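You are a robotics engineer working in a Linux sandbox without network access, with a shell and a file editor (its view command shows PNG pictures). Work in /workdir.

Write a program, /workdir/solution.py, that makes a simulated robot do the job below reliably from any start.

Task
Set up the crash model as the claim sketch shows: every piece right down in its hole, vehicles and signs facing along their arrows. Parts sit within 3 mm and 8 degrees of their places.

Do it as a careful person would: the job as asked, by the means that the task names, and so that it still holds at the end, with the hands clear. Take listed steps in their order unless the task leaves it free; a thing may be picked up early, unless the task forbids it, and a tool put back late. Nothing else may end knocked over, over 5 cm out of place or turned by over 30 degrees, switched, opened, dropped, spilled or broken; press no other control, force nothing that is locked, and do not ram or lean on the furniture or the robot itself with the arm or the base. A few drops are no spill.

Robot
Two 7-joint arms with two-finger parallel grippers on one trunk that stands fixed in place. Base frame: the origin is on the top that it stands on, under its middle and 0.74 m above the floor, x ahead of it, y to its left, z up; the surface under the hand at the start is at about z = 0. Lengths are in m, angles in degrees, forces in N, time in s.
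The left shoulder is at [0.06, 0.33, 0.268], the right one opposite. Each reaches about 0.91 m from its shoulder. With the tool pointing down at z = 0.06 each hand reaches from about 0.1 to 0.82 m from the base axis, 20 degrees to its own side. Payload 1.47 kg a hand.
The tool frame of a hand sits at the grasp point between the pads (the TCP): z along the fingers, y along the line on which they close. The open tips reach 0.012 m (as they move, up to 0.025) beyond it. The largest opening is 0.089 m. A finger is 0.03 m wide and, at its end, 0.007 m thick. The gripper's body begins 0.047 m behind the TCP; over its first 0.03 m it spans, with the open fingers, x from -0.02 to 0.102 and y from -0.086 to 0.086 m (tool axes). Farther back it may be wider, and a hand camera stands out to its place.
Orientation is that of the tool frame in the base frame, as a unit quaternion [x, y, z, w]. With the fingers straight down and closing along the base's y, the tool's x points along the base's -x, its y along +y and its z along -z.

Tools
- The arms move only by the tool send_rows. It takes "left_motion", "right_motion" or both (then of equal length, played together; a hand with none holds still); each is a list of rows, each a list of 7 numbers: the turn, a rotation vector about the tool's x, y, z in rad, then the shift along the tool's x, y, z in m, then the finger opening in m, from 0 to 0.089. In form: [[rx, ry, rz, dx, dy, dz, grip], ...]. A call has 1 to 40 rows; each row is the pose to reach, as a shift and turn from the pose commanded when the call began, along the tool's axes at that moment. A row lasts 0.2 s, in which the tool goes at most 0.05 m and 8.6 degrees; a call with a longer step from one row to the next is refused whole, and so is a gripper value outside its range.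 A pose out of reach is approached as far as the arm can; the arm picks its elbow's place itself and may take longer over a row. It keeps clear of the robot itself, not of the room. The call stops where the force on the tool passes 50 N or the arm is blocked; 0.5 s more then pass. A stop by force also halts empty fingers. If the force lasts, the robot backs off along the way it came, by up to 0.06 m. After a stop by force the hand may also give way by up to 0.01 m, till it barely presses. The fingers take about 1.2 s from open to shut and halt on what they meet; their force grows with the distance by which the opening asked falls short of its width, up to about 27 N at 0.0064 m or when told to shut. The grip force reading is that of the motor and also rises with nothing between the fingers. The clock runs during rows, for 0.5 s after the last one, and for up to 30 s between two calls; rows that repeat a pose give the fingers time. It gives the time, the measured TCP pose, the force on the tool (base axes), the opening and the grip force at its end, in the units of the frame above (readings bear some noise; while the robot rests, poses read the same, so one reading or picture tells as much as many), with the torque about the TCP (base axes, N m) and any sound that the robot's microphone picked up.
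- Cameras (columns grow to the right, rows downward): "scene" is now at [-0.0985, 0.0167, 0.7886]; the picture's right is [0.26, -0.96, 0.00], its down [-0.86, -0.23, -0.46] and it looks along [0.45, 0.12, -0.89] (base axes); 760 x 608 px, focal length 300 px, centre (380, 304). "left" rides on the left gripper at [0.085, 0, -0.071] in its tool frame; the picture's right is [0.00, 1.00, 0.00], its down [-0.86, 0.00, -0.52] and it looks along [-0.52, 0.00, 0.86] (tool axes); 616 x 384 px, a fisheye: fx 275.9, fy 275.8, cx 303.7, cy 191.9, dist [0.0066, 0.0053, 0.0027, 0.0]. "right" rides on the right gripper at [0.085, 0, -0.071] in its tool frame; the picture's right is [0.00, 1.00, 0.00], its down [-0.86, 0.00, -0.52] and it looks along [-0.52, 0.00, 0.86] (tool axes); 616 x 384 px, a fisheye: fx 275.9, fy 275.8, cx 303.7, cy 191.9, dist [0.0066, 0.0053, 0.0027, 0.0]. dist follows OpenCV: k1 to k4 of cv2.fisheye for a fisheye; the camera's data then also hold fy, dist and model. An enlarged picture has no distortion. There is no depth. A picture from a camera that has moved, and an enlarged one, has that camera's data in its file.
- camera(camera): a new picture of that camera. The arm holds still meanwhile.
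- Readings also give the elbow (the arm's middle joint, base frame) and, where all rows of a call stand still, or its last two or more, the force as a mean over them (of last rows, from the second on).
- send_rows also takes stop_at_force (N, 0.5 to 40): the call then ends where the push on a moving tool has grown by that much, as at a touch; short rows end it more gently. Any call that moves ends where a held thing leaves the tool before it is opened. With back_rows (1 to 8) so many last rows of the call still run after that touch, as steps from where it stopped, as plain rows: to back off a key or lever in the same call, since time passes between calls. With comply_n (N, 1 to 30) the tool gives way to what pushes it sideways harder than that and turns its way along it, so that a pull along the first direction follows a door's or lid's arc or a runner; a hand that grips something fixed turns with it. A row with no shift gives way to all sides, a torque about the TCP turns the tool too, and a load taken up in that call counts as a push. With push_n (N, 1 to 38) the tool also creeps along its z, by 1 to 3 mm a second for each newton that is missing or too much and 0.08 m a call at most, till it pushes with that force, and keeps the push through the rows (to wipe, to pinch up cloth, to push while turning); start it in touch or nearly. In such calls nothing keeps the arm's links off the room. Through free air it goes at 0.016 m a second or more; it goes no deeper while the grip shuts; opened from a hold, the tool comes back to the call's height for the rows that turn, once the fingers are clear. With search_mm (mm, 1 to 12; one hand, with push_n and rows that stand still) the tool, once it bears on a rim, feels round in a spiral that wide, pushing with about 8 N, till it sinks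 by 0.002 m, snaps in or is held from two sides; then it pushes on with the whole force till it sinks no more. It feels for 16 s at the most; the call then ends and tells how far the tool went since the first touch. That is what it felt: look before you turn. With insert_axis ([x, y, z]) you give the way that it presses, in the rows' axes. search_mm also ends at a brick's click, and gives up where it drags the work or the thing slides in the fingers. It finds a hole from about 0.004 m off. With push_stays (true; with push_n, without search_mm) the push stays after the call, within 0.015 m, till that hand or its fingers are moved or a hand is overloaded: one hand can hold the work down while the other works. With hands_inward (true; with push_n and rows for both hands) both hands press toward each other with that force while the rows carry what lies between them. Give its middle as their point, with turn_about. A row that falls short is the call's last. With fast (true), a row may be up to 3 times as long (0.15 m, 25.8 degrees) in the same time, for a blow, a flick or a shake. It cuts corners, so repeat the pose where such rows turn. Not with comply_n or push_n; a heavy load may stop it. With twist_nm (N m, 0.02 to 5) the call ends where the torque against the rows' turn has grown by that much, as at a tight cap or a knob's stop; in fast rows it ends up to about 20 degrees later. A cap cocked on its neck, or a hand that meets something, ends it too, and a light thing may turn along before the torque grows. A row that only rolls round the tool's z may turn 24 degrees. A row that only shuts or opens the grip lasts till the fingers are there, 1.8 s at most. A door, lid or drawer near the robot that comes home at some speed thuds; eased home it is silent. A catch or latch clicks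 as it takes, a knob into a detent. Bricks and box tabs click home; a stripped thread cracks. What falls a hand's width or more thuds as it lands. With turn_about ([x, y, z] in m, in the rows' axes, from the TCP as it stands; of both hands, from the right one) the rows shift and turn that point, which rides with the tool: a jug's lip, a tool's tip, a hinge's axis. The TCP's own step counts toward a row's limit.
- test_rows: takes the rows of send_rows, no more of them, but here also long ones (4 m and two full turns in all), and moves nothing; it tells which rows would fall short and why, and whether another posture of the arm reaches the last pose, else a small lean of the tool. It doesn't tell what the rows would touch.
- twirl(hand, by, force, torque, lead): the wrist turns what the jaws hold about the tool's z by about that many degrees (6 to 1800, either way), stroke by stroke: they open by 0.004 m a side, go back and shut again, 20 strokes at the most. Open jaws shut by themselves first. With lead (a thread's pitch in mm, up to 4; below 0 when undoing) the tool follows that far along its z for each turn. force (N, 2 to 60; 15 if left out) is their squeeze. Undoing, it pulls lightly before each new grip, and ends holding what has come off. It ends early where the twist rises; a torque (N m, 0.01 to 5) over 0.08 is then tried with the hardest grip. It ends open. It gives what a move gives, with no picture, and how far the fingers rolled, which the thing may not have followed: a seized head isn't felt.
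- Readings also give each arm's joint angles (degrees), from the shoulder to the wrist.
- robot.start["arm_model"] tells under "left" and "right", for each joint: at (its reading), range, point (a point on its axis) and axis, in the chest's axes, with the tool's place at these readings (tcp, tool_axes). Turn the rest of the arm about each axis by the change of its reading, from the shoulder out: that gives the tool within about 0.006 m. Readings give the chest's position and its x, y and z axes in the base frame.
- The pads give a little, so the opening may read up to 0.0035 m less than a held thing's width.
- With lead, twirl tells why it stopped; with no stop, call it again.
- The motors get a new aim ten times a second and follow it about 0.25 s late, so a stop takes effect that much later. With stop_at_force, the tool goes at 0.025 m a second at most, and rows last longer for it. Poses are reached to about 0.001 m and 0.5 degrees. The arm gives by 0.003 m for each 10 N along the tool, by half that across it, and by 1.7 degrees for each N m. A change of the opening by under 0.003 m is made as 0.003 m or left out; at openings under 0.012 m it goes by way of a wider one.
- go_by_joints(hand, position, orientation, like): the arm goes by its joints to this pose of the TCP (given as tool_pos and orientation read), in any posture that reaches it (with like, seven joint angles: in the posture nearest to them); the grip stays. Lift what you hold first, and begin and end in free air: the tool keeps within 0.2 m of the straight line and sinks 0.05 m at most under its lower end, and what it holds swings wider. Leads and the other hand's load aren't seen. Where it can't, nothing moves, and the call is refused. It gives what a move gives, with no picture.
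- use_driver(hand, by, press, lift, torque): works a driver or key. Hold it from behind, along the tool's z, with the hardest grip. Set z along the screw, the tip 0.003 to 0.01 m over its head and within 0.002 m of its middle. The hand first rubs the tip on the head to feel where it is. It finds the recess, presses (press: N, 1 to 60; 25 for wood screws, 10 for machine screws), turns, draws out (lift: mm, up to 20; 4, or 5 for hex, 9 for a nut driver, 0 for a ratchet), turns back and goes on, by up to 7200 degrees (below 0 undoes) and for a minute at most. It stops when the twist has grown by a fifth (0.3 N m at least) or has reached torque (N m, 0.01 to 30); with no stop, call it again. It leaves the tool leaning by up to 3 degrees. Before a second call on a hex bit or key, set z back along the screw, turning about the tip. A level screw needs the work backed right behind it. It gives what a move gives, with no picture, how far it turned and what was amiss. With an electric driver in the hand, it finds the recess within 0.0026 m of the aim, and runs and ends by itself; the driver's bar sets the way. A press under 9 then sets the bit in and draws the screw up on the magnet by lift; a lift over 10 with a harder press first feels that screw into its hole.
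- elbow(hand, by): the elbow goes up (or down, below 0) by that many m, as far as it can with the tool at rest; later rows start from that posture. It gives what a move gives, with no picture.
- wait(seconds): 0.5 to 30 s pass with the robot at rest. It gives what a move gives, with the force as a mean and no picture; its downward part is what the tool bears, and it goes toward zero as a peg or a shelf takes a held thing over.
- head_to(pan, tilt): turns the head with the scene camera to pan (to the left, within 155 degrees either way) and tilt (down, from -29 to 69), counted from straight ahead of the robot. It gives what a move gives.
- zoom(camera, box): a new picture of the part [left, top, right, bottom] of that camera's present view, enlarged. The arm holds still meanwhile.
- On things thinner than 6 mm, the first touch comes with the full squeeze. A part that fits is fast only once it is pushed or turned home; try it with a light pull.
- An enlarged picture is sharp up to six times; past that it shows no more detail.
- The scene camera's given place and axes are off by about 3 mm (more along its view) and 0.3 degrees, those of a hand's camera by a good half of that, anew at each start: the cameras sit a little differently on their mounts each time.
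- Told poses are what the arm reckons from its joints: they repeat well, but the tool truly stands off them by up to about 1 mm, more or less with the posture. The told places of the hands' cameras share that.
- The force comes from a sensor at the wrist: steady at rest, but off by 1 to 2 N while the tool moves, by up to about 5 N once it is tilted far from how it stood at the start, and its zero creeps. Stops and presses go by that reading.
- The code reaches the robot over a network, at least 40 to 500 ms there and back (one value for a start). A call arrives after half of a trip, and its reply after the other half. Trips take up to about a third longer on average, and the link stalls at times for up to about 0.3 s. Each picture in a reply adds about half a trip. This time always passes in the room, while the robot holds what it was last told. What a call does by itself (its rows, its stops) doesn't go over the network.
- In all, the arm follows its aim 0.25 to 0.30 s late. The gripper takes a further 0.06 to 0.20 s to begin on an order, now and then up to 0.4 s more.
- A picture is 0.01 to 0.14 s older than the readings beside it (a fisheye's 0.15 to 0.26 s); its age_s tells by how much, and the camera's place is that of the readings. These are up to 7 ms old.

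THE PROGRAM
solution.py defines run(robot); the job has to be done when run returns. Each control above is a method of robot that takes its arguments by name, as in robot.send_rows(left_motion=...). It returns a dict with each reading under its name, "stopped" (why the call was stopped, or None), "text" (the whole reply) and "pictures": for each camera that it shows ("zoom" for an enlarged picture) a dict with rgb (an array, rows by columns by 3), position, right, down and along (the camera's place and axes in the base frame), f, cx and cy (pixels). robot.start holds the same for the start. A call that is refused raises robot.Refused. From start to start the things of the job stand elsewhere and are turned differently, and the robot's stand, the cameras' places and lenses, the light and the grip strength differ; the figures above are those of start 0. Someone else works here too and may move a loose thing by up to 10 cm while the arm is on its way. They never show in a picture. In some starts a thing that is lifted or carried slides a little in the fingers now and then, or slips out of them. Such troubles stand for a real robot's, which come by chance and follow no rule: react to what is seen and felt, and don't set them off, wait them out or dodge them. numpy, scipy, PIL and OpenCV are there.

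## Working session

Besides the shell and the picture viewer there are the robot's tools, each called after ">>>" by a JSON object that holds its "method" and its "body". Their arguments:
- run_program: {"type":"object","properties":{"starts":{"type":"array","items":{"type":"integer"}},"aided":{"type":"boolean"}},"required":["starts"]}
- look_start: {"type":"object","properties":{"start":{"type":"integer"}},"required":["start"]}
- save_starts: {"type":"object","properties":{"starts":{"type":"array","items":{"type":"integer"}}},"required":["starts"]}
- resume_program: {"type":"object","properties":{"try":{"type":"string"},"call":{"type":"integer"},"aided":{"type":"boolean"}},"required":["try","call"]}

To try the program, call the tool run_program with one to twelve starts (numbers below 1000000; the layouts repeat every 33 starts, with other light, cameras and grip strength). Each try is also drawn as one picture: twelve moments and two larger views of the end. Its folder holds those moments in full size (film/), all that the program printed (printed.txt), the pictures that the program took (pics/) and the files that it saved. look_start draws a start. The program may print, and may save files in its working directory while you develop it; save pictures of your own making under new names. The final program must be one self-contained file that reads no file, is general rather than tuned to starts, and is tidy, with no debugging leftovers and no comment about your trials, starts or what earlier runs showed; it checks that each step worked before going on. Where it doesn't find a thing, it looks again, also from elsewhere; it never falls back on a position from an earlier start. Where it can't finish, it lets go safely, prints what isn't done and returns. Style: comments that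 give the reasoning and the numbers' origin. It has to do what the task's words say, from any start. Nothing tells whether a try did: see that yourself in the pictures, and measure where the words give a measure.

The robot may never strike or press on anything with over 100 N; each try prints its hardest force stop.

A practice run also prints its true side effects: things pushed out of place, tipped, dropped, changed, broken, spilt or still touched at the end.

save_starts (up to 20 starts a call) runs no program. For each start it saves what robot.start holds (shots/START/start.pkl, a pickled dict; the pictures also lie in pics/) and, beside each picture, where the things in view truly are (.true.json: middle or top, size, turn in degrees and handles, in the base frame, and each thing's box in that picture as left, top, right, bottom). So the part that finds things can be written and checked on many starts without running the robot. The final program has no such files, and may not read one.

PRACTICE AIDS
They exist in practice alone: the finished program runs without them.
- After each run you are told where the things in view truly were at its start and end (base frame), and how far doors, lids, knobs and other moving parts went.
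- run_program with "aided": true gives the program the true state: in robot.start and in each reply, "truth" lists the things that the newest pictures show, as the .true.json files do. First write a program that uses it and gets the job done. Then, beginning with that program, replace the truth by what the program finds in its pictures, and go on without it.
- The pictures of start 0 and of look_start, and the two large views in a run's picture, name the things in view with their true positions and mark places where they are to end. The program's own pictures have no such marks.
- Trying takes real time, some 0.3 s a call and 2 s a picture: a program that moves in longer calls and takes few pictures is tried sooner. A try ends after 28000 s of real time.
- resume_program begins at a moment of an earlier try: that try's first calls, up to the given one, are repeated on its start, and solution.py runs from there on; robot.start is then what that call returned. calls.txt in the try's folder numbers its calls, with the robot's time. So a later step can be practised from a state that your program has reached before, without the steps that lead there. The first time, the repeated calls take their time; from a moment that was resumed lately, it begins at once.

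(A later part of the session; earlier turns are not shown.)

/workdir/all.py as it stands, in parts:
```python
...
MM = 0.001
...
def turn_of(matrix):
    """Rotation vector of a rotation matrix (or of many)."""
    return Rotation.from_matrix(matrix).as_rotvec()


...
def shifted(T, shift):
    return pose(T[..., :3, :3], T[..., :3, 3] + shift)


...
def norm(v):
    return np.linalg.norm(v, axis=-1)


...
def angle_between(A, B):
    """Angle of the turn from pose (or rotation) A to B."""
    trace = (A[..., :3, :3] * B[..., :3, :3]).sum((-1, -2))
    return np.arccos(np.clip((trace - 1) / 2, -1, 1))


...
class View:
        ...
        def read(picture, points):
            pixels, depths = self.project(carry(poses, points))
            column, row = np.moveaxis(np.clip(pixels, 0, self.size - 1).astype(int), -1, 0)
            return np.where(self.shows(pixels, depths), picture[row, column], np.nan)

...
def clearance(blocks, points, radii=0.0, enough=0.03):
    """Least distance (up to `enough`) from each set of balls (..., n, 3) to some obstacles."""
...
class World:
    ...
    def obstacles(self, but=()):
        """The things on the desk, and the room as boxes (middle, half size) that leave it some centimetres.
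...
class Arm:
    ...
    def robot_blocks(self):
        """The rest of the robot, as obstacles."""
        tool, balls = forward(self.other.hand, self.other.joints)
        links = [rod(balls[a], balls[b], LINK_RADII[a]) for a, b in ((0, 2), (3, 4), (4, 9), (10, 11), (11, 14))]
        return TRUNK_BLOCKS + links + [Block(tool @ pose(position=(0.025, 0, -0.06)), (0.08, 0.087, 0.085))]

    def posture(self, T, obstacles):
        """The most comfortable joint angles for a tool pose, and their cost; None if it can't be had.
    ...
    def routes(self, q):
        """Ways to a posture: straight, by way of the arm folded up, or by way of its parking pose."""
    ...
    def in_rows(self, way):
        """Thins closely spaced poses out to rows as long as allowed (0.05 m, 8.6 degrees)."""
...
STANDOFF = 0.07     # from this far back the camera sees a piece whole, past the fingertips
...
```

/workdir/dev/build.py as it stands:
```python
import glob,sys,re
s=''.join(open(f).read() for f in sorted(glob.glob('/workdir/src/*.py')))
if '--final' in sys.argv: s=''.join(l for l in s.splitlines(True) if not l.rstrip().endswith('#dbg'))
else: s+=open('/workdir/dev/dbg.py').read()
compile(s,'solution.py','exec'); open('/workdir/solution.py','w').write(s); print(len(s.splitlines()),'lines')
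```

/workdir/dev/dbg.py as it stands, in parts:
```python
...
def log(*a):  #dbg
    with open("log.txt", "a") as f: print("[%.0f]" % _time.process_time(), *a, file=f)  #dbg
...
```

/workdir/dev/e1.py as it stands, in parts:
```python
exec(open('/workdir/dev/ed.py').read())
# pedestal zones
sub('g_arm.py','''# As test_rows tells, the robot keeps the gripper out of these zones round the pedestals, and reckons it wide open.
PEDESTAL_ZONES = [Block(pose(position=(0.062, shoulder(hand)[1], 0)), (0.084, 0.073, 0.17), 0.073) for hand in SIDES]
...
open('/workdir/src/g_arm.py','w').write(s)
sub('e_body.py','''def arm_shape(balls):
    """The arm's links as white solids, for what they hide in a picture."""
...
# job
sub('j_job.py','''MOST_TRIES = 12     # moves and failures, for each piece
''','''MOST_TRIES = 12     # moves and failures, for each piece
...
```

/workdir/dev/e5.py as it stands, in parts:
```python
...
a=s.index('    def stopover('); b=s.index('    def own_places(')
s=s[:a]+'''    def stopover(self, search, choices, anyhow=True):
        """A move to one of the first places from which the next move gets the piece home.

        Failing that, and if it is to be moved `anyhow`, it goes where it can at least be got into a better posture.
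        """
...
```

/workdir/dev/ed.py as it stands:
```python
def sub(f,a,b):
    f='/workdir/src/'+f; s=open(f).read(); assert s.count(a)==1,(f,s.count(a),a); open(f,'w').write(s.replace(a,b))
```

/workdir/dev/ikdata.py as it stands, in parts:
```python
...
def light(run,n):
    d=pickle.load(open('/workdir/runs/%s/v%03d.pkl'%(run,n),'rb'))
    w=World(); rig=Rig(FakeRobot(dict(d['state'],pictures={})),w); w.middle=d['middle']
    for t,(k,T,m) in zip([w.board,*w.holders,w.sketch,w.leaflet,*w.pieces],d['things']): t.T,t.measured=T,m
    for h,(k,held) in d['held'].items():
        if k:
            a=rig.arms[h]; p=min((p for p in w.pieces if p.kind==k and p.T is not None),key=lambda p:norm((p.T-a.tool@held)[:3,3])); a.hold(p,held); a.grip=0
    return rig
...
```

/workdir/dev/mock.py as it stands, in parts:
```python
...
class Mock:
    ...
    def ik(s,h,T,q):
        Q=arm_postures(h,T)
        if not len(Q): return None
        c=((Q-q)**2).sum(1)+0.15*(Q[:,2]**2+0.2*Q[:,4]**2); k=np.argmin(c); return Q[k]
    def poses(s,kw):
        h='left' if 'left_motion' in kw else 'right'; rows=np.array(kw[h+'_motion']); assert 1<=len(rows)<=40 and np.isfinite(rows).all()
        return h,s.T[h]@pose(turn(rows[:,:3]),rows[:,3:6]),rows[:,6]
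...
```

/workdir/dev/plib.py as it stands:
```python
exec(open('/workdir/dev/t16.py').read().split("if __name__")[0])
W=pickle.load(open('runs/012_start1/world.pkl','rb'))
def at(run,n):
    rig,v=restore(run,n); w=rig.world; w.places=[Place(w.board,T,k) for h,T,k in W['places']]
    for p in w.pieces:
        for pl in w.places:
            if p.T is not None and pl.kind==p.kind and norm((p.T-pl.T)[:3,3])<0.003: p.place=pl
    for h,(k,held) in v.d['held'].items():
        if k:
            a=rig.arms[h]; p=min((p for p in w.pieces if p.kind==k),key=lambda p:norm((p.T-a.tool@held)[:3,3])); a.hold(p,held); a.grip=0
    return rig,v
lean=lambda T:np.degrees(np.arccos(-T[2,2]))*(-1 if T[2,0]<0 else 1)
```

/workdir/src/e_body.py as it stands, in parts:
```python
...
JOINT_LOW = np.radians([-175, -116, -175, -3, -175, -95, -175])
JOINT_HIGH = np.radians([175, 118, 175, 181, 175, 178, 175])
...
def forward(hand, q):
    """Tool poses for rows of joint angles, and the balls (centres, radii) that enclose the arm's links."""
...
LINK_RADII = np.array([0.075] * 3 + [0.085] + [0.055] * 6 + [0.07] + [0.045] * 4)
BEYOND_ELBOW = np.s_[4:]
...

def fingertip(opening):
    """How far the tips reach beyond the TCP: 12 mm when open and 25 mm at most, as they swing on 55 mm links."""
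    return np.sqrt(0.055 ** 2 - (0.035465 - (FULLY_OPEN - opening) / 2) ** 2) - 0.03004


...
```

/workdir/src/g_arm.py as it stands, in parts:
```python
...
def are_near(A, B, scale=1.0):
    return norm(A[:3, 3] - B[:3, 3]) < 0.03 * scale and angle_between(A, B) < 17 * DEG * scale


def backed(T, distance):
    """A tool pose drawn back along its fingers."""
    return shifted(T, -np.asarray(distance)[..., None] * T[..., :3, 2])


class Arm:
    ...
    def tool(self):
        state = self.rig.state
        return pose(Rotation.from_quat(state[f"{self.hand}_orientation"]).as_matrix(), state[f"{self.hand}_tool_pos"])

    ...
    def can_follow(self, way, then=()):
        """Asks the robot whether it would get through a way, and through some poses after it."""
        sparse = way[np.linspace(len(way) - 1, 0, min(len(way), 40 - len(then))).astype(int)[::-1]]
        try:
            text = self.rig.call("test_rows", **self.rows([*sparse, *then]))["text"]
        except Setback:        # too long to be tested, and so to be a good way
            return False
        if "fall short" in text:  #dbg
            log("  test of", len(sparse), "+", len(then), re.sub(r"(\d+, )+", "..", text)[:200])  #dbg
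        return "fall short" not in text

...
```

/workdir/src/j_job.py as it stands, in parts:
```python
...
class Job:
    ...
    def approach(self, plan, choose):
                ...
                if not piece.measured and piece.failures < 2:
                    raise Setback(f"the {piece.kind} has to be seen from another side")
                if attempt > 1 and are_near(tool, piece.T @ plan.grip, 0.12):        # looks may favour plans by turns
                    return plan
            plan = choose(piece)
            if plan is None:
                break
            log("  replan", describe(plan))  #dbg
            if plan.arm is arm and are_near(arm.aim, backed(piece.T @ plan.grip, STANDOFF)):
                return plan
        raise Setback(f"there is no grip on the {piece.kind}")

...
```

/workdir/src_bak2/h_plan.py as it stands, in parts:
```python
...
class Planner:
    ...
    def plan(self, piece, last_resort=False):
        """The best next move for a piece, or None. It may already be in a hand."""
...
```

```bash
cd /workdir; cat > /tmp/e.py <<'E'
exec(open('dev/ed.py').read())
sub('e_body.py','''def fingertip(opening):''','''def postures_along(hand, q, way):
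    """The joint angles at each tool pose of a way. Left to pick its elbow, the arm moves its joints the least."""
    postures_ = []
    for T in way:
        for share in (1 / 3, 1 / 2, 1):
            tools = np.concatenate([forward(hand, q + 1e-5 * np.eye(8, 7, -1))[0], [T]])
            steps = np.hstack([(tools - tools[0])[:, :3, 3], turn_of(tools[:, :3, :3] @ tools[0, :3, :3].T)])
            jacobian = steps[1:8].T / 1e-5
            q = q + share * jacobian.T @ np.linalg.solve(jacobian @ jacobian.T + 1e-5 * np.eye(6), steps[8])
            q = np.clip(q, JOINT_LOW, JOINT_HIGH)
        postures_.append(q)
    return np.array(postures_)


def fingertip(opening):''')
E
python /tmp/e.py; cat > /tmp/a.py <<'E'
exec(open('/workdir/dev/ikdata.py').read().split('out=[]')[0])
D=pickle.load(open('dev/ik.pkl','rb'))
E=[];t0=time.time()
for d in D:
    Q=postures_along(d['hand'],d['q0'],d['way']); B=forward(d['hand'],Q)[1]
    e=norm(B[-1,3]-forward(d['hand'],d['q1'])[1][3])/MM; E.append(e)
    rig=light(d['run'],d['n']); a=rig.arms[d['hand']]; ob=rig.world.obstacles([a.load])
    c=clearance(ob,B[:,3:],LINK_RADII[3:],0.1)
    if c.min()<0.012 or e>25:
        k=np.argmin(c); cc=np.array([[clearance([o],B[k,j][None],LINK_RADII[j],0.1) for o in ob] for j in range(3,15)]); j,o=np.unravel_index(cc.argmin(),cc.shape)
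        print(d['run'],d['n'],d['hand'],'err %.0f'%e,'clear %.0f at %d/%d start %.0f end %.0f'%(c.min()/MM,k,len(c),c[0]/MM,c[-1]/MM),'ball',j+3,'obst',o,ob[o].T[:3,3].round(2),'mid %.2f'%rig.world.middle,np.degrees(Q[k]).round())
print(np.percentile(E,[25,50,75,90,97]),time.time()-t0)
for run,n,h,q in (('031_start224',122,'left',[24,46,30,133,-34,-42,-19]),('031_start224',123,'left',[21,44,32,134,-36,-42,-17]),('029_start178',122,'right',[-60,84,80,137,-42,42,-66])):
    rig=light(run,n); ob=rig.world.obstacles(); B=forward(h,np.radians(q))[1]
    cc=np.array([[clearance([o],B[j][None],LINK_RADII[j],0.1) for o in ob] for j in range(3,15)])
    print(run,(cc.min(1)/MM).round(),[ob[o].T[:3,3].round(2).tolist() for o in set(cc.argmin(1)[cc.min(1)<0.02])])
E
OMP_NUM_THREADS=1 python /tmp/a.py
```

```text
029_start167 64 left err 329 clear 100 at 0/35 start 100 end 100 ball 3 obst 0 [ 0.  0. -1.] mid 0.02 [131. -46. -68. 146. -79.  72. -65.]
029_start167 116 right err 38 clear 21 at 13/14 start 35 end 21 ball 14 obst 70 [ 0.41 -0.28  0.09] mid 0.02 [ -2.  16.  11. 144. -59.  75. 175.]
029_start171 90 left err 123 clear 100 at 0/27 start 100 end 100 ball 3 obst 0 [ 0.  0. -1.] mid 0.12 [ -5.  21.  52. 112. -19.  67.  19.]
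029_start171 92 left err 35 clear 96 at 45/46 start 100 end 96 ball 14 obst 42 [ 0.37 -0.14  0.07] mid 0.12 [-70. -76. 101.  94.  25. 112. 118.]
029_start176 83 left err 34 clear 100 at 0/30 start 100 end 100 ball 3 obst 0 [ 0.  0. -1.] mid 0.22 [-108.    7.   -7.  144.   48.   74. -154.]
029_start201 47 right err 37 clear 100 at 0/30 start 100 end 100 ball 3 obst 0 [ 0.  0. -1.] mid 0.02 [-100.  -43.  124.   88.   35.  103.    2.]
029_start201 113 left err 58 clear 100 at 0/9 start 100 end 100 ball 3 obst 0 [ 0.  0. -1.] mid 0.02 [-27. -24.  47. 150.  13.  50. -81.]
031_start203 96 left err 39 clear 100 at 0/17 start 100 end 100 ball 3 obst 0 [ 0.  0. -1.] mid 0.22 [ -80.  -33.  -52.  164.   17.   68. -132.]
031_start217 60 left err 41 clear 66 at 0/26 start 66 end 86 ball 12 obst 8 [ 0.64 -0.09  0.11] mid 0.12 [ 46.  40. -20.  78.  30. 102.  22.]
031_start223 93 right err 104 clear 100 at 0/17 start 100 end 100 ball 3 obst 0 [ 0.  0. -1.] mid 0.02 [105.  35. -25. 124. 103. -48. -29.]
031_start223 148 left err 228 clear 100 at 0/23 start 100 end 100 ball 3 obst 0 [ 0.  0. -1.] mid 0.02 [ 33.  -8.   6. 142. -25.  79. -29.]
031_start224 92 left err 80 clear 89 at 17/18 start 100 end 89 ball 14 obst 14 [0.32 0.09 0.03] mid 0.12 [-36.  53.  66. 169. -15. -27. -69.]
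031_start224 121 left err 2 clear 1 at 32/33 start 100 end 1 ball 10 obst 45 [0.28 0.05 0.07] mid 0.12 [ 16.  40.  32. 142. -39. -43. -16.]
031_start225 88 left err 44 clear 93 at 22/23 start 100 end 93 ball 14 obst 0 [ 0.  0. -1.] mid 0.02 [ -34.   34.  -37.  121.   34.   97. -175.]
031_start226 96 right err 353 clear 100 at 0/21 start 100 end 100 ball 3 obst 0 [ 0.  0. -1.] mid 0.07 [-12. -18.  -1. 159.  17.  49.  20.]
031_start226 98 right err 363 clear 62 at 0/34 start 62 end 100 ball 3 obst 3 [ 0.   -1.61  0.  ] mid 0.07 [118. -55. -52. 158. 136. -49.  -6.]
031_start226 104 left err 173 clear 100 at 0/12 start 100 end 100 ball 3 obst 0 [ 0.  0. -1.] mid 0.07 [-21. -13. 101. 130. -16.  69. -47.]
[ 0.623  1.365  2.667  4.598 16.745] 13.559621095657349
031_start224 [100. 100. 100. 100. 100.  83.  36. -24.  72.  60.  59.  70.] [[0.28, 0.05, 0.07]]
031_start224 [100. 100. 100. 100. 100.  97.  49. -14.  86.  72.  69.  76.] [[0.28, 0.05, 0.07]]
029_start178 [-96. -46.   1.  36.  51.  83. 100.  75. 100. 100.  83.  70.] [[0.0, -1.55, 0.0]]
```

```bash
cd /workdir; cat > /tmp/e.py <<'E'
exec(open('dev/ed.py').read())
sub('e_body.py','''    """The joint angles at each tool pose of a way. Left to pick its elbow, the arm moves its joints the least."""
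    postures_ = []
''','''    """The joint angles at each tool pose of a way. Left to pick its elbow, the arm moves its joints the least."""
    angles = []
''')
sub('e_body.py','''        postures_.append(q)
    return np.array(postures_)
''','''        angles.append(q)
    return np.array(angles)
''')
sub('g_arm.py','''        """Asks the robot whether it would get through a way, and through some poses after it."""
''','''        """Whether the robot would get through a way and some poses after it, with its links clear of the room."""
        balls = forward(self.hand, postures_along(self.hand, self.joints, [self.tool, *way, *then]))[1]
        room = clearance(self.rig.world.obstacles([self.load]), balls[:, BEYOND_ELBOW], LINK_RADII[BEYOND_ELBOW])
        if room.min() < min(room[0] - 3 * MM, 3 * MM):
            log("  links would touch: %.0f mm at %d of %d + %d" % (room.min() / MM, np.argmin(room), len(way), len(then)))  #dbg
            return False
''')
sub('j_job.py','''            if plan.arm is arm and are_near(arm.aim, backed(piece.T @ plan.grip, STANDOFF)):
                return plan
''','''            tool = piece.T @ plan.grip
            if plan.arm is arm and are_near(arm.aim, backed(tool, STANDOFF)) and arm.can_follow(tool[None]):
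                return plan
''')
s=open('dev/mock.py').read()
s=s.replace('''        if not len(Q): return None
''','''        if not len(Q): return None
        n=postures_along(h,q,[T,T])[-1]; A=forward(h,n)[0]
        if norm((A-T)[:3,3])<MM and angle_between(A,T)<0.01: return n
''')
open('dev/mock.py','w').write(s)
E
python /tmp/e.py; python dev/build.py; grep -a -c "test of" runs/031_start*/log.txt; grep -a "test of" runs/031_start*/log.txt | cut -c1-260 | head -20; for pair in "26 5"; do for n in $pair; do (OMP_NUM_THREADS=1 python dev/mock.py w_$n 0.0 0 2>&1 | tail -8 > /tmp/m$n.txt) & done; wait; done; tail /tmp/m26.txt /tmp/m5.txt; grep -a "links would\|no way\|STUCK\|unwound" runs/mock_w_{26,5}_0/log.txt
```

```text
2818 lines
runs/031_start203/log.txt:0
runs/031_start217/log.txt:0
runs/031_start223/log.txt:17
runs/031_start224/log.txt:0
runs/031_start225/log.txt:0
runs/031_start226/log.txt:7
runs/031_start231/log.txt:5
runs/031_start223/log.txt:[127]   test of 26 + 2 right hand would fall short: row 28 (row 28: joint 6 at its end (1 is at the shoulder); short by 0.009 m and 0.0 degrees; another posture of the arm reaches the last pose)
runs/031_start223/log.txt:[127]   test of 30 + 2 right hand would fall short: row ..32 (row 13: joint 7 at its end (1 is at the shoulder); short by 0.019 m and 7.0 degrees; another posture of the arm reaches the last pose)
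runs/031_start223/log.txt:[127]   test of 32 + 2 right hand would fall short: row ..34 (row 13: joint 7 at its end (1 is at the shoulder); short by 0.004 m and 1.0 degrees; another posture of the arm reaches the last pose)
runs/031_start223/log.txt:[128]   test of 28 + 2 right hand would fall short: row 30 (row 30: joint 6 at its end (1 is at the shoulder); short by 0.009 m and 0.0 degrees; another posture of the arm reaches the last pose)
runs/031_start223/log.txt:[128]   test of 34 + 2 right hand would fall short: row ..36 (row 14: joint 7 at its end (1 is at the shoulder); short by 0.012 m and 6.0 degrees; another posture of the arm reaches the last pose)
runs/031_start223/log.txt:[128]   test of 32 + 2 right hand would fall short: row ..34 (row 15: joint 7 at its end (1 is at the shoulder); short by 0.028 m and 8.0 degrees; another posture of the arm reaches the last pose)
runs/031_start223/log.txt:[128]   test of 28 + 2 right hand would fall short: row ..30 (row 17: joint 7 at its end (1 is at the shoulder); short by 0.012 m and 3.0 degrees; another posture of the arm reaches the last pose)
runs/031_start223/log.txt:[128]   test of 32 + 2 right hand would fall short: row ..34 (row 12: joint 7 at its end (1 is at the shoulder); short by 0.008 m and 2.0 degrees; another posture of the arm reaches the last pose)
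runs/031_start223/log.txt:[128]   test of 29 + 2 right hand would fall short: row ..31 (row 13: joint 7 at its end (1 is at the shoulder); short by 0.03 m and 7.0 degrees; another posture of the arm reaches the last pose)
runs/031_start223/log.txt:[128]   test of 29 + 2 right hand would fall short: row ..31 (row 18: joint 7 at its end (1 is at the shoulder); short by 0.011 m and 4.0 degrees; another posture of the arm reaches the last pose)
runs/031_start223/log.txt:[128]   test of 33 + 2 right hand would fall short: row ..35 (row 14: joint 7 at its end (1 is at the shoulder); short by 0.009 m and 3.0 degrees; another posture of the arm reaches the last pose)
runs/031_start223/log.txt:[128]   test of 31 + 2 right hand would fall short: row ..33 (row 15: joint 7 at its end (1 is at the shoulder); short by 0.008 m and 2.0 degrees; another posture of the arm reaches the last pose)
runs/031_start223/log.txt:[133]   test of 32 + 0 right hand would fall short: row ..32 (row 28: joint ..7 at its end (1 is at the shoulder); short by 0.021 m and 3.0 degrees; another posture of the arm reaches the last pose)
runs/031_start223/log.txt:[133]   test of 35 + 0 right hand would fall short: row ..35 (row 29: joint ..7 at its end (1 is at the shoulder); short by 0.029 m and 5.0 degrees; another posture of the arm reaches the last pose)
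runs/031_start223/log.txt:[133]   test of 39 + 0 right hand would fall short: row ..39 (row 31: joint ..7 at its end (1 is at the shoulder); short by 0.031 m and 5.0 degrees; another posture of the arm reaches the last pose)
runs/031_start223/log.txt:[195]   test of 25 + 0 left hand would fall short: row 21 (row 21: the arm would meet the other arm; short by 0.023 m and 7.0 degrees; another posture of the arm reaches the last pose)
runs/031_start223/log.txt:[195]   test of 27 + 0 left hand would fall short: row ..27 (row 6: the arm would meet the other arm; short by 0.033 m and 6.0 degrees; another posture of the arm reaches the last pose)
runs/031_start226/log.txt:[86]   test of 30 + 2 left hand would fall short: row 30 (row 30: joint 1 at its end (1 is at the shoulder); short by 0.012 m and 4.0 degrees; another posture of the arm reaches the last pose)
runs/031_start226/log.txt:[91]   test of 29 + 0 left hand would fall short: row ..29 (row 23: joint ..6 at its end (1 is at the shoulder); short by 0.043 m and 4.0 degrees; another posture of the arm reaches the last pose)
runs/031_start226/log.txt:[91]   test of 27 + 0 left hand would fall short: row ..27 (row 22: joint ..7 at its end (1 is at the shoulder); short by 0.012 m and 1.0 degrees; another posture of the arm reaches the last pose)
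==> /tmp/m26.txt <==
The model is set up.
truly placed 15 robot s 569 real s 289
peak MB 490.976

==> /tmp/m5.txt <==
The model is set up.
truly placed 15 robot s 532 real s 246
peak MB 523.936
```

```bash
cd /workdir; cat > /tmp/a.py <<'E'
exec(open('/workdir/dev/plib.py').read())
rig,v=at('031_start224',121); a=rig.arms['left']
r2,_=at('031_start224',122); S=r2.arms['left'].tool; tool=backed(S,-STANDOFF)
rig.robot.test_rows=lambda **k:dict(text='ok',stopped=None)
q,c=a.posture(S,rig.world.obstacles()+a.robot_blocks()); print(np.degrees(q).round())
for way in a.routes(q):
    if way is not None:
        way=a.in_rows([*way,S]); print(len(way),a.can_follow(way,[tool,shifted(tool,Z*0.045)]),np.degrees(postures_along('left',a.joints,way)[-1]).round())
E
python /tmp/a.py; grep -a -n -B14 -A16 "barrel didn't come" runs/031_start224/log.txt | cut -c1-170; grep -a -n -B12 -A8 "van didn't come" runs/031_start226/log.txt | cut -c1-170
```

```text
[ -6.  55.  60. 146. -11. -35. -54.]
  links would touch: -34 mm at 33 of 32 + 2
32 False [ 16.  40.  32. 142. -39. -43. -16.]
32 True [-13.  70.  74. 145.  18. -35. -89.]
31 True [-10.  62.  67. 146.   3. -34. -71.]
40 True [   8.   28.   52.  132.  137.   22. -175.]
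32 True [ -4.  53.  57. 146. -16. -35. -49.]
48 True [  10.   26.   49.  132.  136.   23. -174.]
62 True [  10.   26.   49.  132.  136.   24. -174.]
52 True [-14.  74.  77. 145.  25. -37. -98.]
338-[124]   picture 71 left t=448
339-[124]     refit board share 0.96 [-0.11  0.11 -0.05] [-0.06  0.03 -0.  ]
340-[124]     refit holder share 0.82 [-0.54  2.66 -0.03] [ 0.15 -0.86  0.19]
341-[124]   sits? hydrant left share 0.88 [-0.45 -0.41  0.75] [-2.84  2.41  1.1 ]
342-[129] MOVE barrel up 1.00 left w15 tip [ -2. -11.   9.] lean -15/-15 cost 3.2 -> OWN t=448
343-[129]   posture off [-11.   0.  12.   0.  -8.  -2.   6.] links 100 mm
344-[130]   picture 72 left t=459
345-[130]     refit board share 0.92 [-3.25 -0.05  0.27] [0.21 0.13 0.02]
346-[130]     refit holder share 0.87 [-2.55 -1.21 -0.19] [-0.48  0.15  0.14]
347-[130]   examined barrel as barrel 0.90 [481.6 -93.1  16. ] moved 1.7 up 1.00 gap -0.0 plain
348-[130]     rival 0.00
349-[130]     trued 0.90 -> 0.89 [ 0.06 -0.05 -0.3 ]
350-[132]   replan barrel up 1.00 left w15 tip [-4. -9.  9.] lean -15/-15 cost 1.7 -> OWN
351-[132]   gripped True gap 0.0 of 15.0 off [ 0.37 -0.1  -0.96]
352:[132] SETBACK Setback("the barrel didn't come between the pads") 
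353-[133] MOVE barrel up 1.00 left w15 tip [-4. -9.  9.] lean -15/-15 cost 1.7 -> OWN t=470
354-[133]   posture off [-10.   0.  12.   0.  -8.  -1.   5.] links 100 mm
355-[133]   picture 73 left t=473
356-[133]     refit board share 0.89 [-0.08  0.03 -0.03] [0.02 0.23 0.  ]
357-[133]     refit holder share 0.75 [ 0.31 -1.94  0.19] [ 0.36 -0.1   0.45]
358-[133]   examined barrel as barrel 0.00 [481.9 -92.9  16. ] moved 0.5 up 1.00 gap 0.0 plain
359-[133] SETBACK Setback('the barrel is not where it was') 
360-[133]   posture off [11. -0. -9.  0. -2. -0.  1.] links 100 mm
361-[133]   bearings left [ 1.1  0.3 -0.7] 0.1 deg
362-[133]   picture 74 scene t=479
363-[133]   still there? board 0.87
364-[133]   still there? holder 0.91
365-[133]   still there? holder 0.78
366-[133]   still there? sketch 0.81
367-[133]   still there? leaflet 0.82
368-[133]   picture 75 scene t=479
261-[98] MOVE van up 0.94 left w24 tip [ 0.  0. 19.] lean -20/0 cost 2.9 -> OWN t=295
262-[98]   posture off [ 17.  -0. -14.  -1.  -3.   1.   2.] links 100 mm
263-[98]   posture off [ 95. -54. -89.  -1. -61.   4.  46.] links 100 mm
264-[98]   bearings left [ 2.16  0.09 -0.38] 0.1 deg
265-[98]   bearings right [3.1 2.3 1.5] 0.5 deg
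266-[98]   picture 65 left t=313
267-[98]   examined van as van 0.96 [  67.5 -103.4   19.4] moved 1.2 up 0.94 gap 0.1 plain
268-[98]     rival 0.41
269-[99]   replan van up 0.94 left w24 tip [ 0.  0. 19.] lean -20/0 cost 0.7 -> OWN
270-[99]   missed by 11.5 mm 0.6 deg [175. -58. -91. 129. -46.  60. 113.]
271-[99]   missed by 63.6 mm 0.6 deg [175. -60. -91. 129. -48.  61. 114.]
272-[99]   gripped False gap 36.0 of 24.0 off [23.66  2.34 59.  ]
273:[99] SETBACK Setback("the van didn't come between the pads") 
274-[99] MOVE van up 0.94 left w24 tip [-2.  0. 21.] lean -10/10 cost 1.0 -> OWN t=317
275-[99]   test of 7 + 2 left hand would fall short: row ..9 (row 6: joint 1 at its end (1 is at the shoulder); short by 0.007 m and 1.0 degrees; another posture of the a
276-[99]   test of 14 + 2 left hand would fall short: row ..16 (row 9: the arm would meet the other arm; short by 0.016 m and 2.0 degrees; another posture of the arm reac
277-[99]   test of 16 + 2 left hand would fall short: row ..18 (row 16: joint 1 at its end (1 is at the shoulder); short by 0.018 m and 1.0 degrees; another posture of th
278-[99]   rise [0. 0. 1.]
279-[99]   rise [0. 0. 1.]
280-[99]   unwound [ 64.  -6.   9. 116.  21.  76.  69.] [ 66.  -6.   8. 116.  21.  75.  69.]
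281-[99]   posture off [-43.  -0.  43.   0.  -3.  -1.   2.] links 70 mm
```

```bash
cd /workdir; for n in 8 30; do (OMP_NUM_THREADS=1 timeout 570 python dev/mock.py w_$n 0.1 3 2>&1 | tail -12 > /tmp/m$n.txt) & done; wait; tail -12 /tmp/m8.txt /tmp/m30.txt; grep -a "links would\|STUCK\|Traceback" runs/mock_w_{8,30}_3/log.txt; cp solution.py dev/solution_032.py
```

```text
tail: option used in invalid context -- 1
```

```bash
cd /workdir; cat /tmp/m8.txt /tmp/m30.txt; grep -a -c FAULT runs/mock_w_{8,30}_3/log.txt; grep -c "links would touch" solution.py
```

```text
The model is set up.
truly placed 15 robot s 517 real s 244
peak MB 490.92
Setback: the van slipped out
Setback: the van is not where it was
Setback: the stop sign slipped out
The model is set up.
truly placed 15 robot s 744 real s 449
peak MB 515.288
runs/mock_w_8_3/log.txt:2
runs/mock_w_30_3/log.txt:5
1
```

>>> {"method": "run_program", "body": {"starts": [239,243,254,255,263,251,260]}}

```text
start 239: the program ran to its end; ended at 893 s after 604 calls; force stops 0; side effects: none; picture: runs/032_start239/film.png
truly, at the start (base frame, m): model pickup middle [0.119, -0.003, 0.018], turned -58.0 degrees; model car middle [0.102, 0.242, 0.016], turned 170.0 degrees; model bus middle [0.259, 0.615, 0.022], turned -97.0 degrees; model van middle [0.185, -0.201, 0.02], turned 29.0 degrees; model barrel middle [0.501, 0.488, 0.016], turned 73.0 degrees; model barrel middle [0.397, -0.343, 0.016], turned 32.0 degrees; model hydrant middle [0.318, 0.326, 0.018], turned 95.0 degrees; impact marker middle [0.3, -0.189, 0.04], turned -93.0 degrees; stop sign middle [0.363, -0.135, 0.046], turned -93.0 degrees; stop sign middle [0.375, 0.377, 0.046], turned -90.0 degrees; speed limit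 sign middle [0.375, 0.487, 0.046], turned -90.0 degrees; school sign middle [0.328, -0.32, 0.039], turned -56.0 degrees; model street lamp middle [0.42, -0.193, 0.05], turned -93.0 degrees; model tree middle [0.485, -0.217, 0.035], turned -164.0 degrees; model tree middle [0.314, 0.589, 0.035], turned 157.0 degrees; claim sketch middle [0.629, -0.122, 0.133], turned -90.0 degrees
truly, at the end (base frame, m): model pickup middle [0.32, 0.087, 0.029], turned 15.0 degrees; model car middle [0.328, 0.16, 0.027], turned -91.0 degrees; model bus middle [0.438, 0.142, 0.033], turned -180.0 degrees; model van middle [0.372, -0.005, 0.031], turned 91.0 degrees; model barrel middle [0.245, 0.098, 0.027], turned -89.0 degrees; model barrel middle [0.328, 0.23, 0.027], turned 0.0 degrees; model hydrant middle [0.28, 0.186, 0.029], turned 179.0 degrees; impact marker middle [0.382, 0.108, 0.042], turned -90.0 degrees; stop sign middle [0.28, 0.048, 0.048], turned -91.0 degrees; stop sign middle [0.42, 0.186, 0.048], turned 91.0 degrees; speed limit sign middle [0.28, 0.27, 0.048], turned -180.0 degrees; school sign middle [0.42, -0.03, 0.05], turned 0.0 degrees; model street lamp middle [0.42, 0.048, 0.052], turned 180.0 degrees; model tree middle [0.245, -0.005, 0.046], turned 90.0 degrees; model tree middle [0.455, 0.23, 0.046], turned 0.0 degrees; candy bowl middle [0.5, -0.74, 0.183], turned 0.0 degrees
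The model is set up.

start 243: the program ran to its end; ended at 1373 s after 677 calls; force stops 0; side effects: none; picture: runs/032_start243/film.png
truly, at the start (base frame, m): model pickup middle [0.374, -0.49, 0.018], turned 175.0 degrees; model car middle [0.226, 0.489, 0.016], turned 149.0 degrees; model van middle [0.182, -0.421, 0.019], turned -15.0 degrees; model barrel middle [0.486, 0.362, 0.016], turned 117.0 degrees; model barrel middle [0.1, -0.254, 0.016], turned -145.0 degrees; model hydrant middle [0.133, 0.053, 0.018], turned 74.0 degrees; impact marker middle [0.297, -0.289, 0.04], turned -86.0 degrees; stop sign middle [0.353, -0.228, 0.046], turned -86.0 degrees; stop sign middle [0.343, 0.279, 0.046], turned -91.0 degrees; speed limit sign middle [0.345, 0.389, 0.046], turned -91.0 degrees; school sign middle [0.428, -0.418, 0.005], turned -171.0 degrees; model street lamp middle [0.416, -0.278, 0.05], turned -86.0 degrees; model tree middle [0.484, -0.285, 0.035], turned 9.0 degrees; model tree middle [0.528, 0.269, 0.028], turned 97.0 degrees; crossroads board middle [0.35, 0.02, 0.01], turned -90.0 degrees; model piece holder middle [0.321, -0.282, 0.009], turned -86.0 degrees
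truly, at the end (base frame, m): model pickup middle [0.32, -0.013, 0.029], turned 15.0 degrees; model car middle [0.328, 0.06, 0.027], turned -89.0 degrees; model bus middle [0.438, 0.042, 0.033], turned 180.0 degrees; model van middle [0.372, -0.105, 0.031], turned 90.0 degrees; model barrel middle [0.328, 0.13, 0.027], turned -90.0 degrees; model barrel middle [0.245, -0.002, 0.027], turned 0.0 degrees; model hydrant middle [0.28, 0.086, 0.029], turned 0.0 degrees; impact marker middle [0.382, 0.008, 0.042], turned 179.0 degrees; stop sign middle [0.42, 0.086, 0.048], turned 90.0 degrees; stop sign middle [0.28, -0.052, 0.048], turned -91.0 degrees; speed limit sign middle [0.28, 0.17, 0.048], turned -180.0 degrees; school sign middle [0.42, -0.13, 0.05], turned 1.0 degrees; model street lamp middle [0.42, -0.052, 0.052], turned -1.0 degrees; model tree middle [0.455, 0.13, 0.046], turned 92.0 degrees; model tree middle [0.245, -0.105, 0.046], turned -1.0 degrees; lollipop middle [0.501, -0.81, 0.167], turned 0.0 degrees
The model is set up.

start 254: the program ran to its end; ended at 945 s after 590 calls; force stops 0; side effects: none; picture: runs/032_start254/film.png
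truly, at the start (base frame, m): model pickup middle [0.114, -0.102, 0.018], turned 88.0 degrees; model car middle [0.134, 0.404, 0.016], turned -19.0 degrees; model bus middle [0.2, 0.485, 0.022], turned -131.0 degrees; model van middle [0.224, -0.316, 0.014], turned 147.0 degrees; model barrel middle [0.428, 0.595, 0.016], turned -22.0 degrees; model barrel middle [0.494, -0.134, 0.016], turned -32.0 degrees; model hydrant middle [0.492, 0.389, 0.018], turned -96.0 degrees; impact marker middle [0.315, -0.2, 0.04], turned -90.0 degrees; stop sign middle [0.375, -0.143, 0.046], turned -90.0 degrees; stop sign middle [0.376, 0.37, 0.046], turned -89.0 degrees; speed limit sign middle [0.373, 0.48, 0.046], turned -89.0 degrees; school sign middle [0.463, -0.329, 0.039], turned 123.0 degrees; model street lamp middle [0.435, -0.198, 0.05], turned -90.0 degrees; model tree middle [0.11, 0.055, 0.035], turned 13.0 degrees; model tree middle [0.296, 0.567, 0.035], turned -135.0 degrees; leaflet middle [0.621, 0.361, 0.133], turned -91.0 degrees
truly, at the end (base frame, m): model pickup middle [0.32, 0.087, 0.029], turned 15.0 degrees; model car middle [0.328, 0.16, 0.027], turned -90.0 degrees; model bus middle [0.438, 0.142, 0.033], turned 180.0 degrees; model van middle [0.372, -0.005, 0.031], turned 90.0 degrees; model barrel middle [0.245, 0.098, 0.027], turned -90.0 degrees; model barrel middle [0.328, 0.23, 0.027], turned -179.0 degrees; model hydrant middle [0.28, 0.186, 0.029], turned 91.0 degrees; impact marker middle [0.382, 0.108, 0.042], turned 180.0 degrees; stop sign middle [0.42, 0.186, 0.048], turned 90.0 degrees; stop sign middle [0.28, 0.048, 0.048], turned -90.0 degrees; speed limit sign middle [0.28, 0.27, 0.048], turned 180.0 degrees; school sign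 middle [0.42, -0.03, 0.05], turned 0.0 degrees; model street lamp middle [0.42, 0.048, 0.052], turned 180.0 degrees; model tree middle [0.245, -0.005, 0.046], turned -90.0 degrees; model tree middle [0.455, 0.23, 0.046], turned 0.0 degrees; candy bowl middle [0.5, -0.74, 0.183], turned 0.0 degrees
The model is set up.

start 255: the program ran to its end; ended at 1261 s after 723 calls; force stops 1, the hardest at 50 N; side effects: none; picture: runs/032_start255/film.png
truly, at the start (base frame, m): model pickup middle [0.197, -0.414, 0.014], turned -83.0 degrees; model car middle [0.491, 0.234, 0.016], turned 85.0 degrees; model bus middle [0.269, 0.367, 0.014], turned 163.0 degrees; model van middle [0.257, -0.28, 0.014], turned 0.0 degrees; model barrel middle [0.14, 0.075, 0.016], turned 81.0 degrees; model barrel middle [0.098, -0.231, 0.016], turned 18.0 degrees; model hydrant middle [0.427, 0.39, 0.018], turned -144.0 degrees; impact marker middle [0.331, -0.405, 0.04], turned -89.0 degrees; stop sign middle [0.39, -0.347, 0.046], turned -89.0 degrees; stop sign middle [0.375, 0.177, 0.046], turned -90.0 degrees; speed limit sign middle [0.375, 0.287, 0.046], turned -90.0 degrees; school sign middle [0.459, -0.497, 0.039], turned -71.0 degrees; model street lamp middle [0.451, -0.401, 0.05], turned -89.0 degrees; model tree middle [0.227, -0.523, 0.035], turned 105.0 degrees; model tree middle [0.368, 0.353, 0.035], turned -70.0 degrees; claim sketch middle [0.635, -0.32, 0.133], turned -89.0 degrees
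truly, at the end (base frame, m): model pickup middle [0.32, -0.113, 0.029], turned 15.0 degrees; model car middle [0.328, -0.04, 0.027], turned -89.0 degrees; model bus middle [0.438, -0.058, 0.033], turned -180.0 degrees; model van middle [0.372, -0.205, 0.031], turned 90.0 degrees; model barrel middle [0.328, 0.03, 0.027], turned 90.0 degrees; model barrel middle [0.245, -0.102, 0.027], turned -91.0 degrees; model hydrant middle [0.28, -0.014, 0.029], turned -180.0 degrees; impact marker middle [0.382, -0.092, 0.042], turned 0.0 degrees; stop sign middle [0.42, -0.014, 0.048], turned 90.0 degrees; stop sign middle [0.28, -0.152, 0.048], turned -90.0 degrees; speed limit sign middle [0.28, 0.07, 0.048], turned -179.0 degrees; school sign middle [0.42, -0.23, 0.05], turned 0.0 degrees; model street lamp middle [0.42, -0.152, 0.052], turned -90.0 degrees; model tree middle [0.245, -0.205, 0.046], turned 180.0 degrees; model tree middle [0.455, 0.03, 0.046], turned 91.0 degrees
Setback: the barrel didn't come between the pads
The model is set up.

start 263: the program ran to its end; ended at 7885 s after 4933 calls; force stops 0; side effects: none; picture: runs/032_start263/film.png
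truly, at the start (base frame, m): model pickup middle [0.156, -0.152, 0.014], turned 76.0 degrees; model car middle [0.222, 0.606, 0.016], turned -162.0 degrees; model bus middle [0.413, 0.611, 0.022], turned -166.0 degrees; model van middle [0.095, -0.02, 0.019], turned 43.0 degrees; model barrel middle [0.271, 0.539, 0.016], turned -176.0 degrees; model barrel middle [0.292, -0.336, 0.016], turned 2.0 degrees; model hydrant middle [0.43, 0.329, 0.018], turned 111.0 degrees; impact marker middle [0.297, -0.191, 0.04], turned -85.0 degrees; stop sign middle [0.352, -0.129, 0.046], turned -85.0 degrees; stop sign middle [0.375, 0.377, 0.046], turned -90.0 degrees; speed limit sign middle [0.375, 0.487, 0.046], turned -90.0 degrees; school sign middle [0.369, -0.346, 0.039], turned 80.0 degrees; model street lamp middle [0.416, -0.179, 0.05], turned -85.0 degrees; model tree middle [0.213, -0.291, 0.035], turned 179.0 degrees; model tree middle [0.469, 0.431, 0.035], turned 151.0 degrees; leaflet middle [0.618, 0.337, 0.133], turned -87.0 degrees
truly, at the end (base frame, m): model pickup middle [0.32, 0.087, 0.029], turned 15.0 degrees; model car middle [0.279, 0.02, 0.034], turned -59.0 degrees; model bus middle [0.438, 0.142, 0.033], turned 180.0 degrees; model van middle [0.372, -0.005, 0.031], turned 91.0 degrees; model barrel middle [0.328, 0.23, 0.027], turned 90.0 degrees; model barrel middle [0.245, 0.098, 0.027], turned -90.0 degrees; model hydrant middle [0.28, 0.186, 0.029], turned -180.0 degrees; impact marker middle [0.382, 0.108, 0.042], turned -89.0 degrees; stop sign middle [0.42, 0.186, 0.048], turned 90.0 degrees; stop sign middle [0.28, 0.048, 0.048], turned -90.0 degrees; speed limit sign middle [0.28, 0.27, 0.048], turned -180.0 degrees; school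 sign middle [0.42, -0.03, 0.05], turned 0.0 degrees; model street lamp middle [0.42, 0.048, 0.052], turned 179.0 degrees; model tree middle [0.455, 0.23, 0.046], turned -90.0 degrees; model tree middle [0.245, -0.005, 0.046], turned 89.0 degrees; candy bowl middle [0.5, -0.74, 0.183], turned 0.0 degrees
Setback: the car slipped out
Setback: the car is not where it was
Setback: the car is not where it was
Setback: the car is not where it was
Setback: the car is not where it was
Setback: the car is not where it was
Setback: the stop sign has to be seen from another side
Setback: the car is not where it was
Not in place: car

start 251: the program ran to its end; ended at 1125 s after 625 calls; force stops 0; side effects: none; picture: runs/032_start251/film.png
truly, at the start (base frame, m): model pickup middle [0.235, -0.354, 0.018], turned 165.0 degrees; model car middle [0.16, 0.464, 0.016], turned 28.0 degrees; model bus middle [0.468, 0.496, 0.014], turned 111.0 degrees; model van middle [0.049, -0.139, 0.019], turned 18.0 degrees; model barrel middle [0.137, 0.246, 0.016], turned 112.0 degrees; model barrel middle [0.458, -0.382, 0.009], turned -163.0 degrees; model hydrant middle [0.36, 0.286, 0.018], turned 42.0 degrees; impact marker middle [0.325, -0.251, 0.04], turned -94.0 degrees; stop sign middle [0.388, -0.198, 0.046], turned -94.0 degrees; stop sign middle [0.375, 0.327, 0.046], turned -90.0 degrees; speed limit sign middle [0.375, 0.437, 0.046], turned -90.0 degrees; school sign middle [0.381, -0.387, 0.039], turned -166.0 degrees; model street lamp middle [0.445, -0.256, 0.05], turned -94.0 degrees; model tree middle [0.17, -0.02, 0.035], turned -11.0 degrees; model tree middle [0.335, 0.528, 0.035], turned -89.0 degrees; crossroads board middle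 [0.35, 0.07, 0.01], turned -90.0 degrees
truly, at the end (base frame, m): model pickup middle [0.32, 0.037, 0.029], turned 15.0 degrees; model car middle [0.328, 0.11, 0.027], turned -90.0 degrees; model bus middle [0.438, 0.092, 0.033], turned 180.0 degrees; model van middle [0.372, -0.055, 0.031], turned 90.0 degrees; model barrel middle [0.328, 0.18, 0.027], turned -180.0 degrees; model barrel middle [0.245, 0.048, 0.027], turned 90.0 degrees; model hydrant middle [0.28, 0.136, 0.029], turned 90.0 degrees; impact marker middle [0.382, 0.058, 0.042], turned 180.0 degrees; stop sign middle [0.42, 0.136, 0.048], turned 89.0 degrees; stop sign middle [0.28, -0.002, 0.048], turned -90.0 degrees; speed limit sign middle [0.28, 0.22, 0.048], turned 180.0 degrees; school sign middle [0.42, -0.08, 0.05], turned 0.0 degrees; model street lamp middle [0.42, -0.002, 0.052], turned 180.0 degrees; model tree middle [0.455, 0.18, 0.046], turned 90.0 degrees; model tree middle [0.245, -0.055, 0.046], turned 180.0 degrees; lollipop middle [0.501, -0.76, 0.167], turned 0.0 degrees
The model is set up.

start 260: the program ran to its end; ended at 1150 s after 687 calls; force stops 3, the hardest at 50 N; side effects: none; picture: runs/032_start260/film.png
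truly, at the start (base frame, m): model pickup middle [0.34, -0.454, 0.018], turned -32.0 degrees; model car middle [0.151, 0.203, 0.016], turned 71.0 degrees; model bus middle [0.294, 0.504, 0.022], turned 165.0 degrees; model van middle [0.202, -0.248, 0.02], turned 27.0 degrees; model barrel middle [0.188, 0.275, 0.009], turned 79.0 degrees; model barrel middle [0.229, -0.429, 0.016], turned 173.0 degrees; model hydrant middle [0.195, 0.354, 0.018], turned 108.0 degrees; impact marker middle [0.315, -0.3, 0.04], turned -90.0 degrees; stop sign middle [0.375, -0.243, 0.046], turned -90.0 degrees; stop sign middle [0.375, 0.267, 0.046], turned -94.0 degrees; speed limit sign middle [0.382, 0.377, 0.046], turned -94.0 degrees; school sign middle [0.456, -0.441, 0.039], turned 119.0 degrees; model street lamp middle [0.435, -0.298, 0.05], turned -90.0 degrees; model tree middle [0.476, -0.192, 0.035], turned 94.0 degrees; model tree middle [0.53, 0.538, 0.014], turned -26.0 degrees; claim sketch middle [0.625, -0.211, 0.133], turned -87.0 degrees
truly, at the end (base frame, m): model pickup middle [0.32, -0.013, 0.029], turned 15.0 degrees; model car middle [0.328, 0.06, 0.027], turned -88.0 degrees; model bus middle [0.438, 0.042, 0.033], turned -180.0 degrees; model van middle [0.372, -0.105, 0.031], turned 90.0 degrees; model barrel middle [0.245, -0.002, 0.027], turned 0.0 degrees; model barrel middle [0.328, 0.13, 0.027], turned 180.0 degrees; model hydrant middle [0.28, 0.086, 0.029], turned 0.0 degrees; impact marker middle [0.382, 0.008, 0.042], turned -180.0 degrees; stop sign middle [0.42, 0.086, 0.048], turned 91.0 degrees; stop sign middle [0.28, -0.052, 0.048], turned -90.0 degrees; speed limit sign middle [0.28, 0.17, 0.048], turned 180.0 degrees; school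 sign middle [0.42, -0.13, 0.05], turned -1.0 degrees; model street lamp middle [0.42, -0.052, 0.052], turned 89.0 degrees; model tree middle [0.455, 0.13, 0.046], turned -179.0 degrees; model tree middle [0.245, -0.105, 0.046], turned -93.0 degrees; lollipop middle [0.501, -0.81, 0.167], turned 0.0 degrees
Setback: the car slipped out
The model is set up.
```

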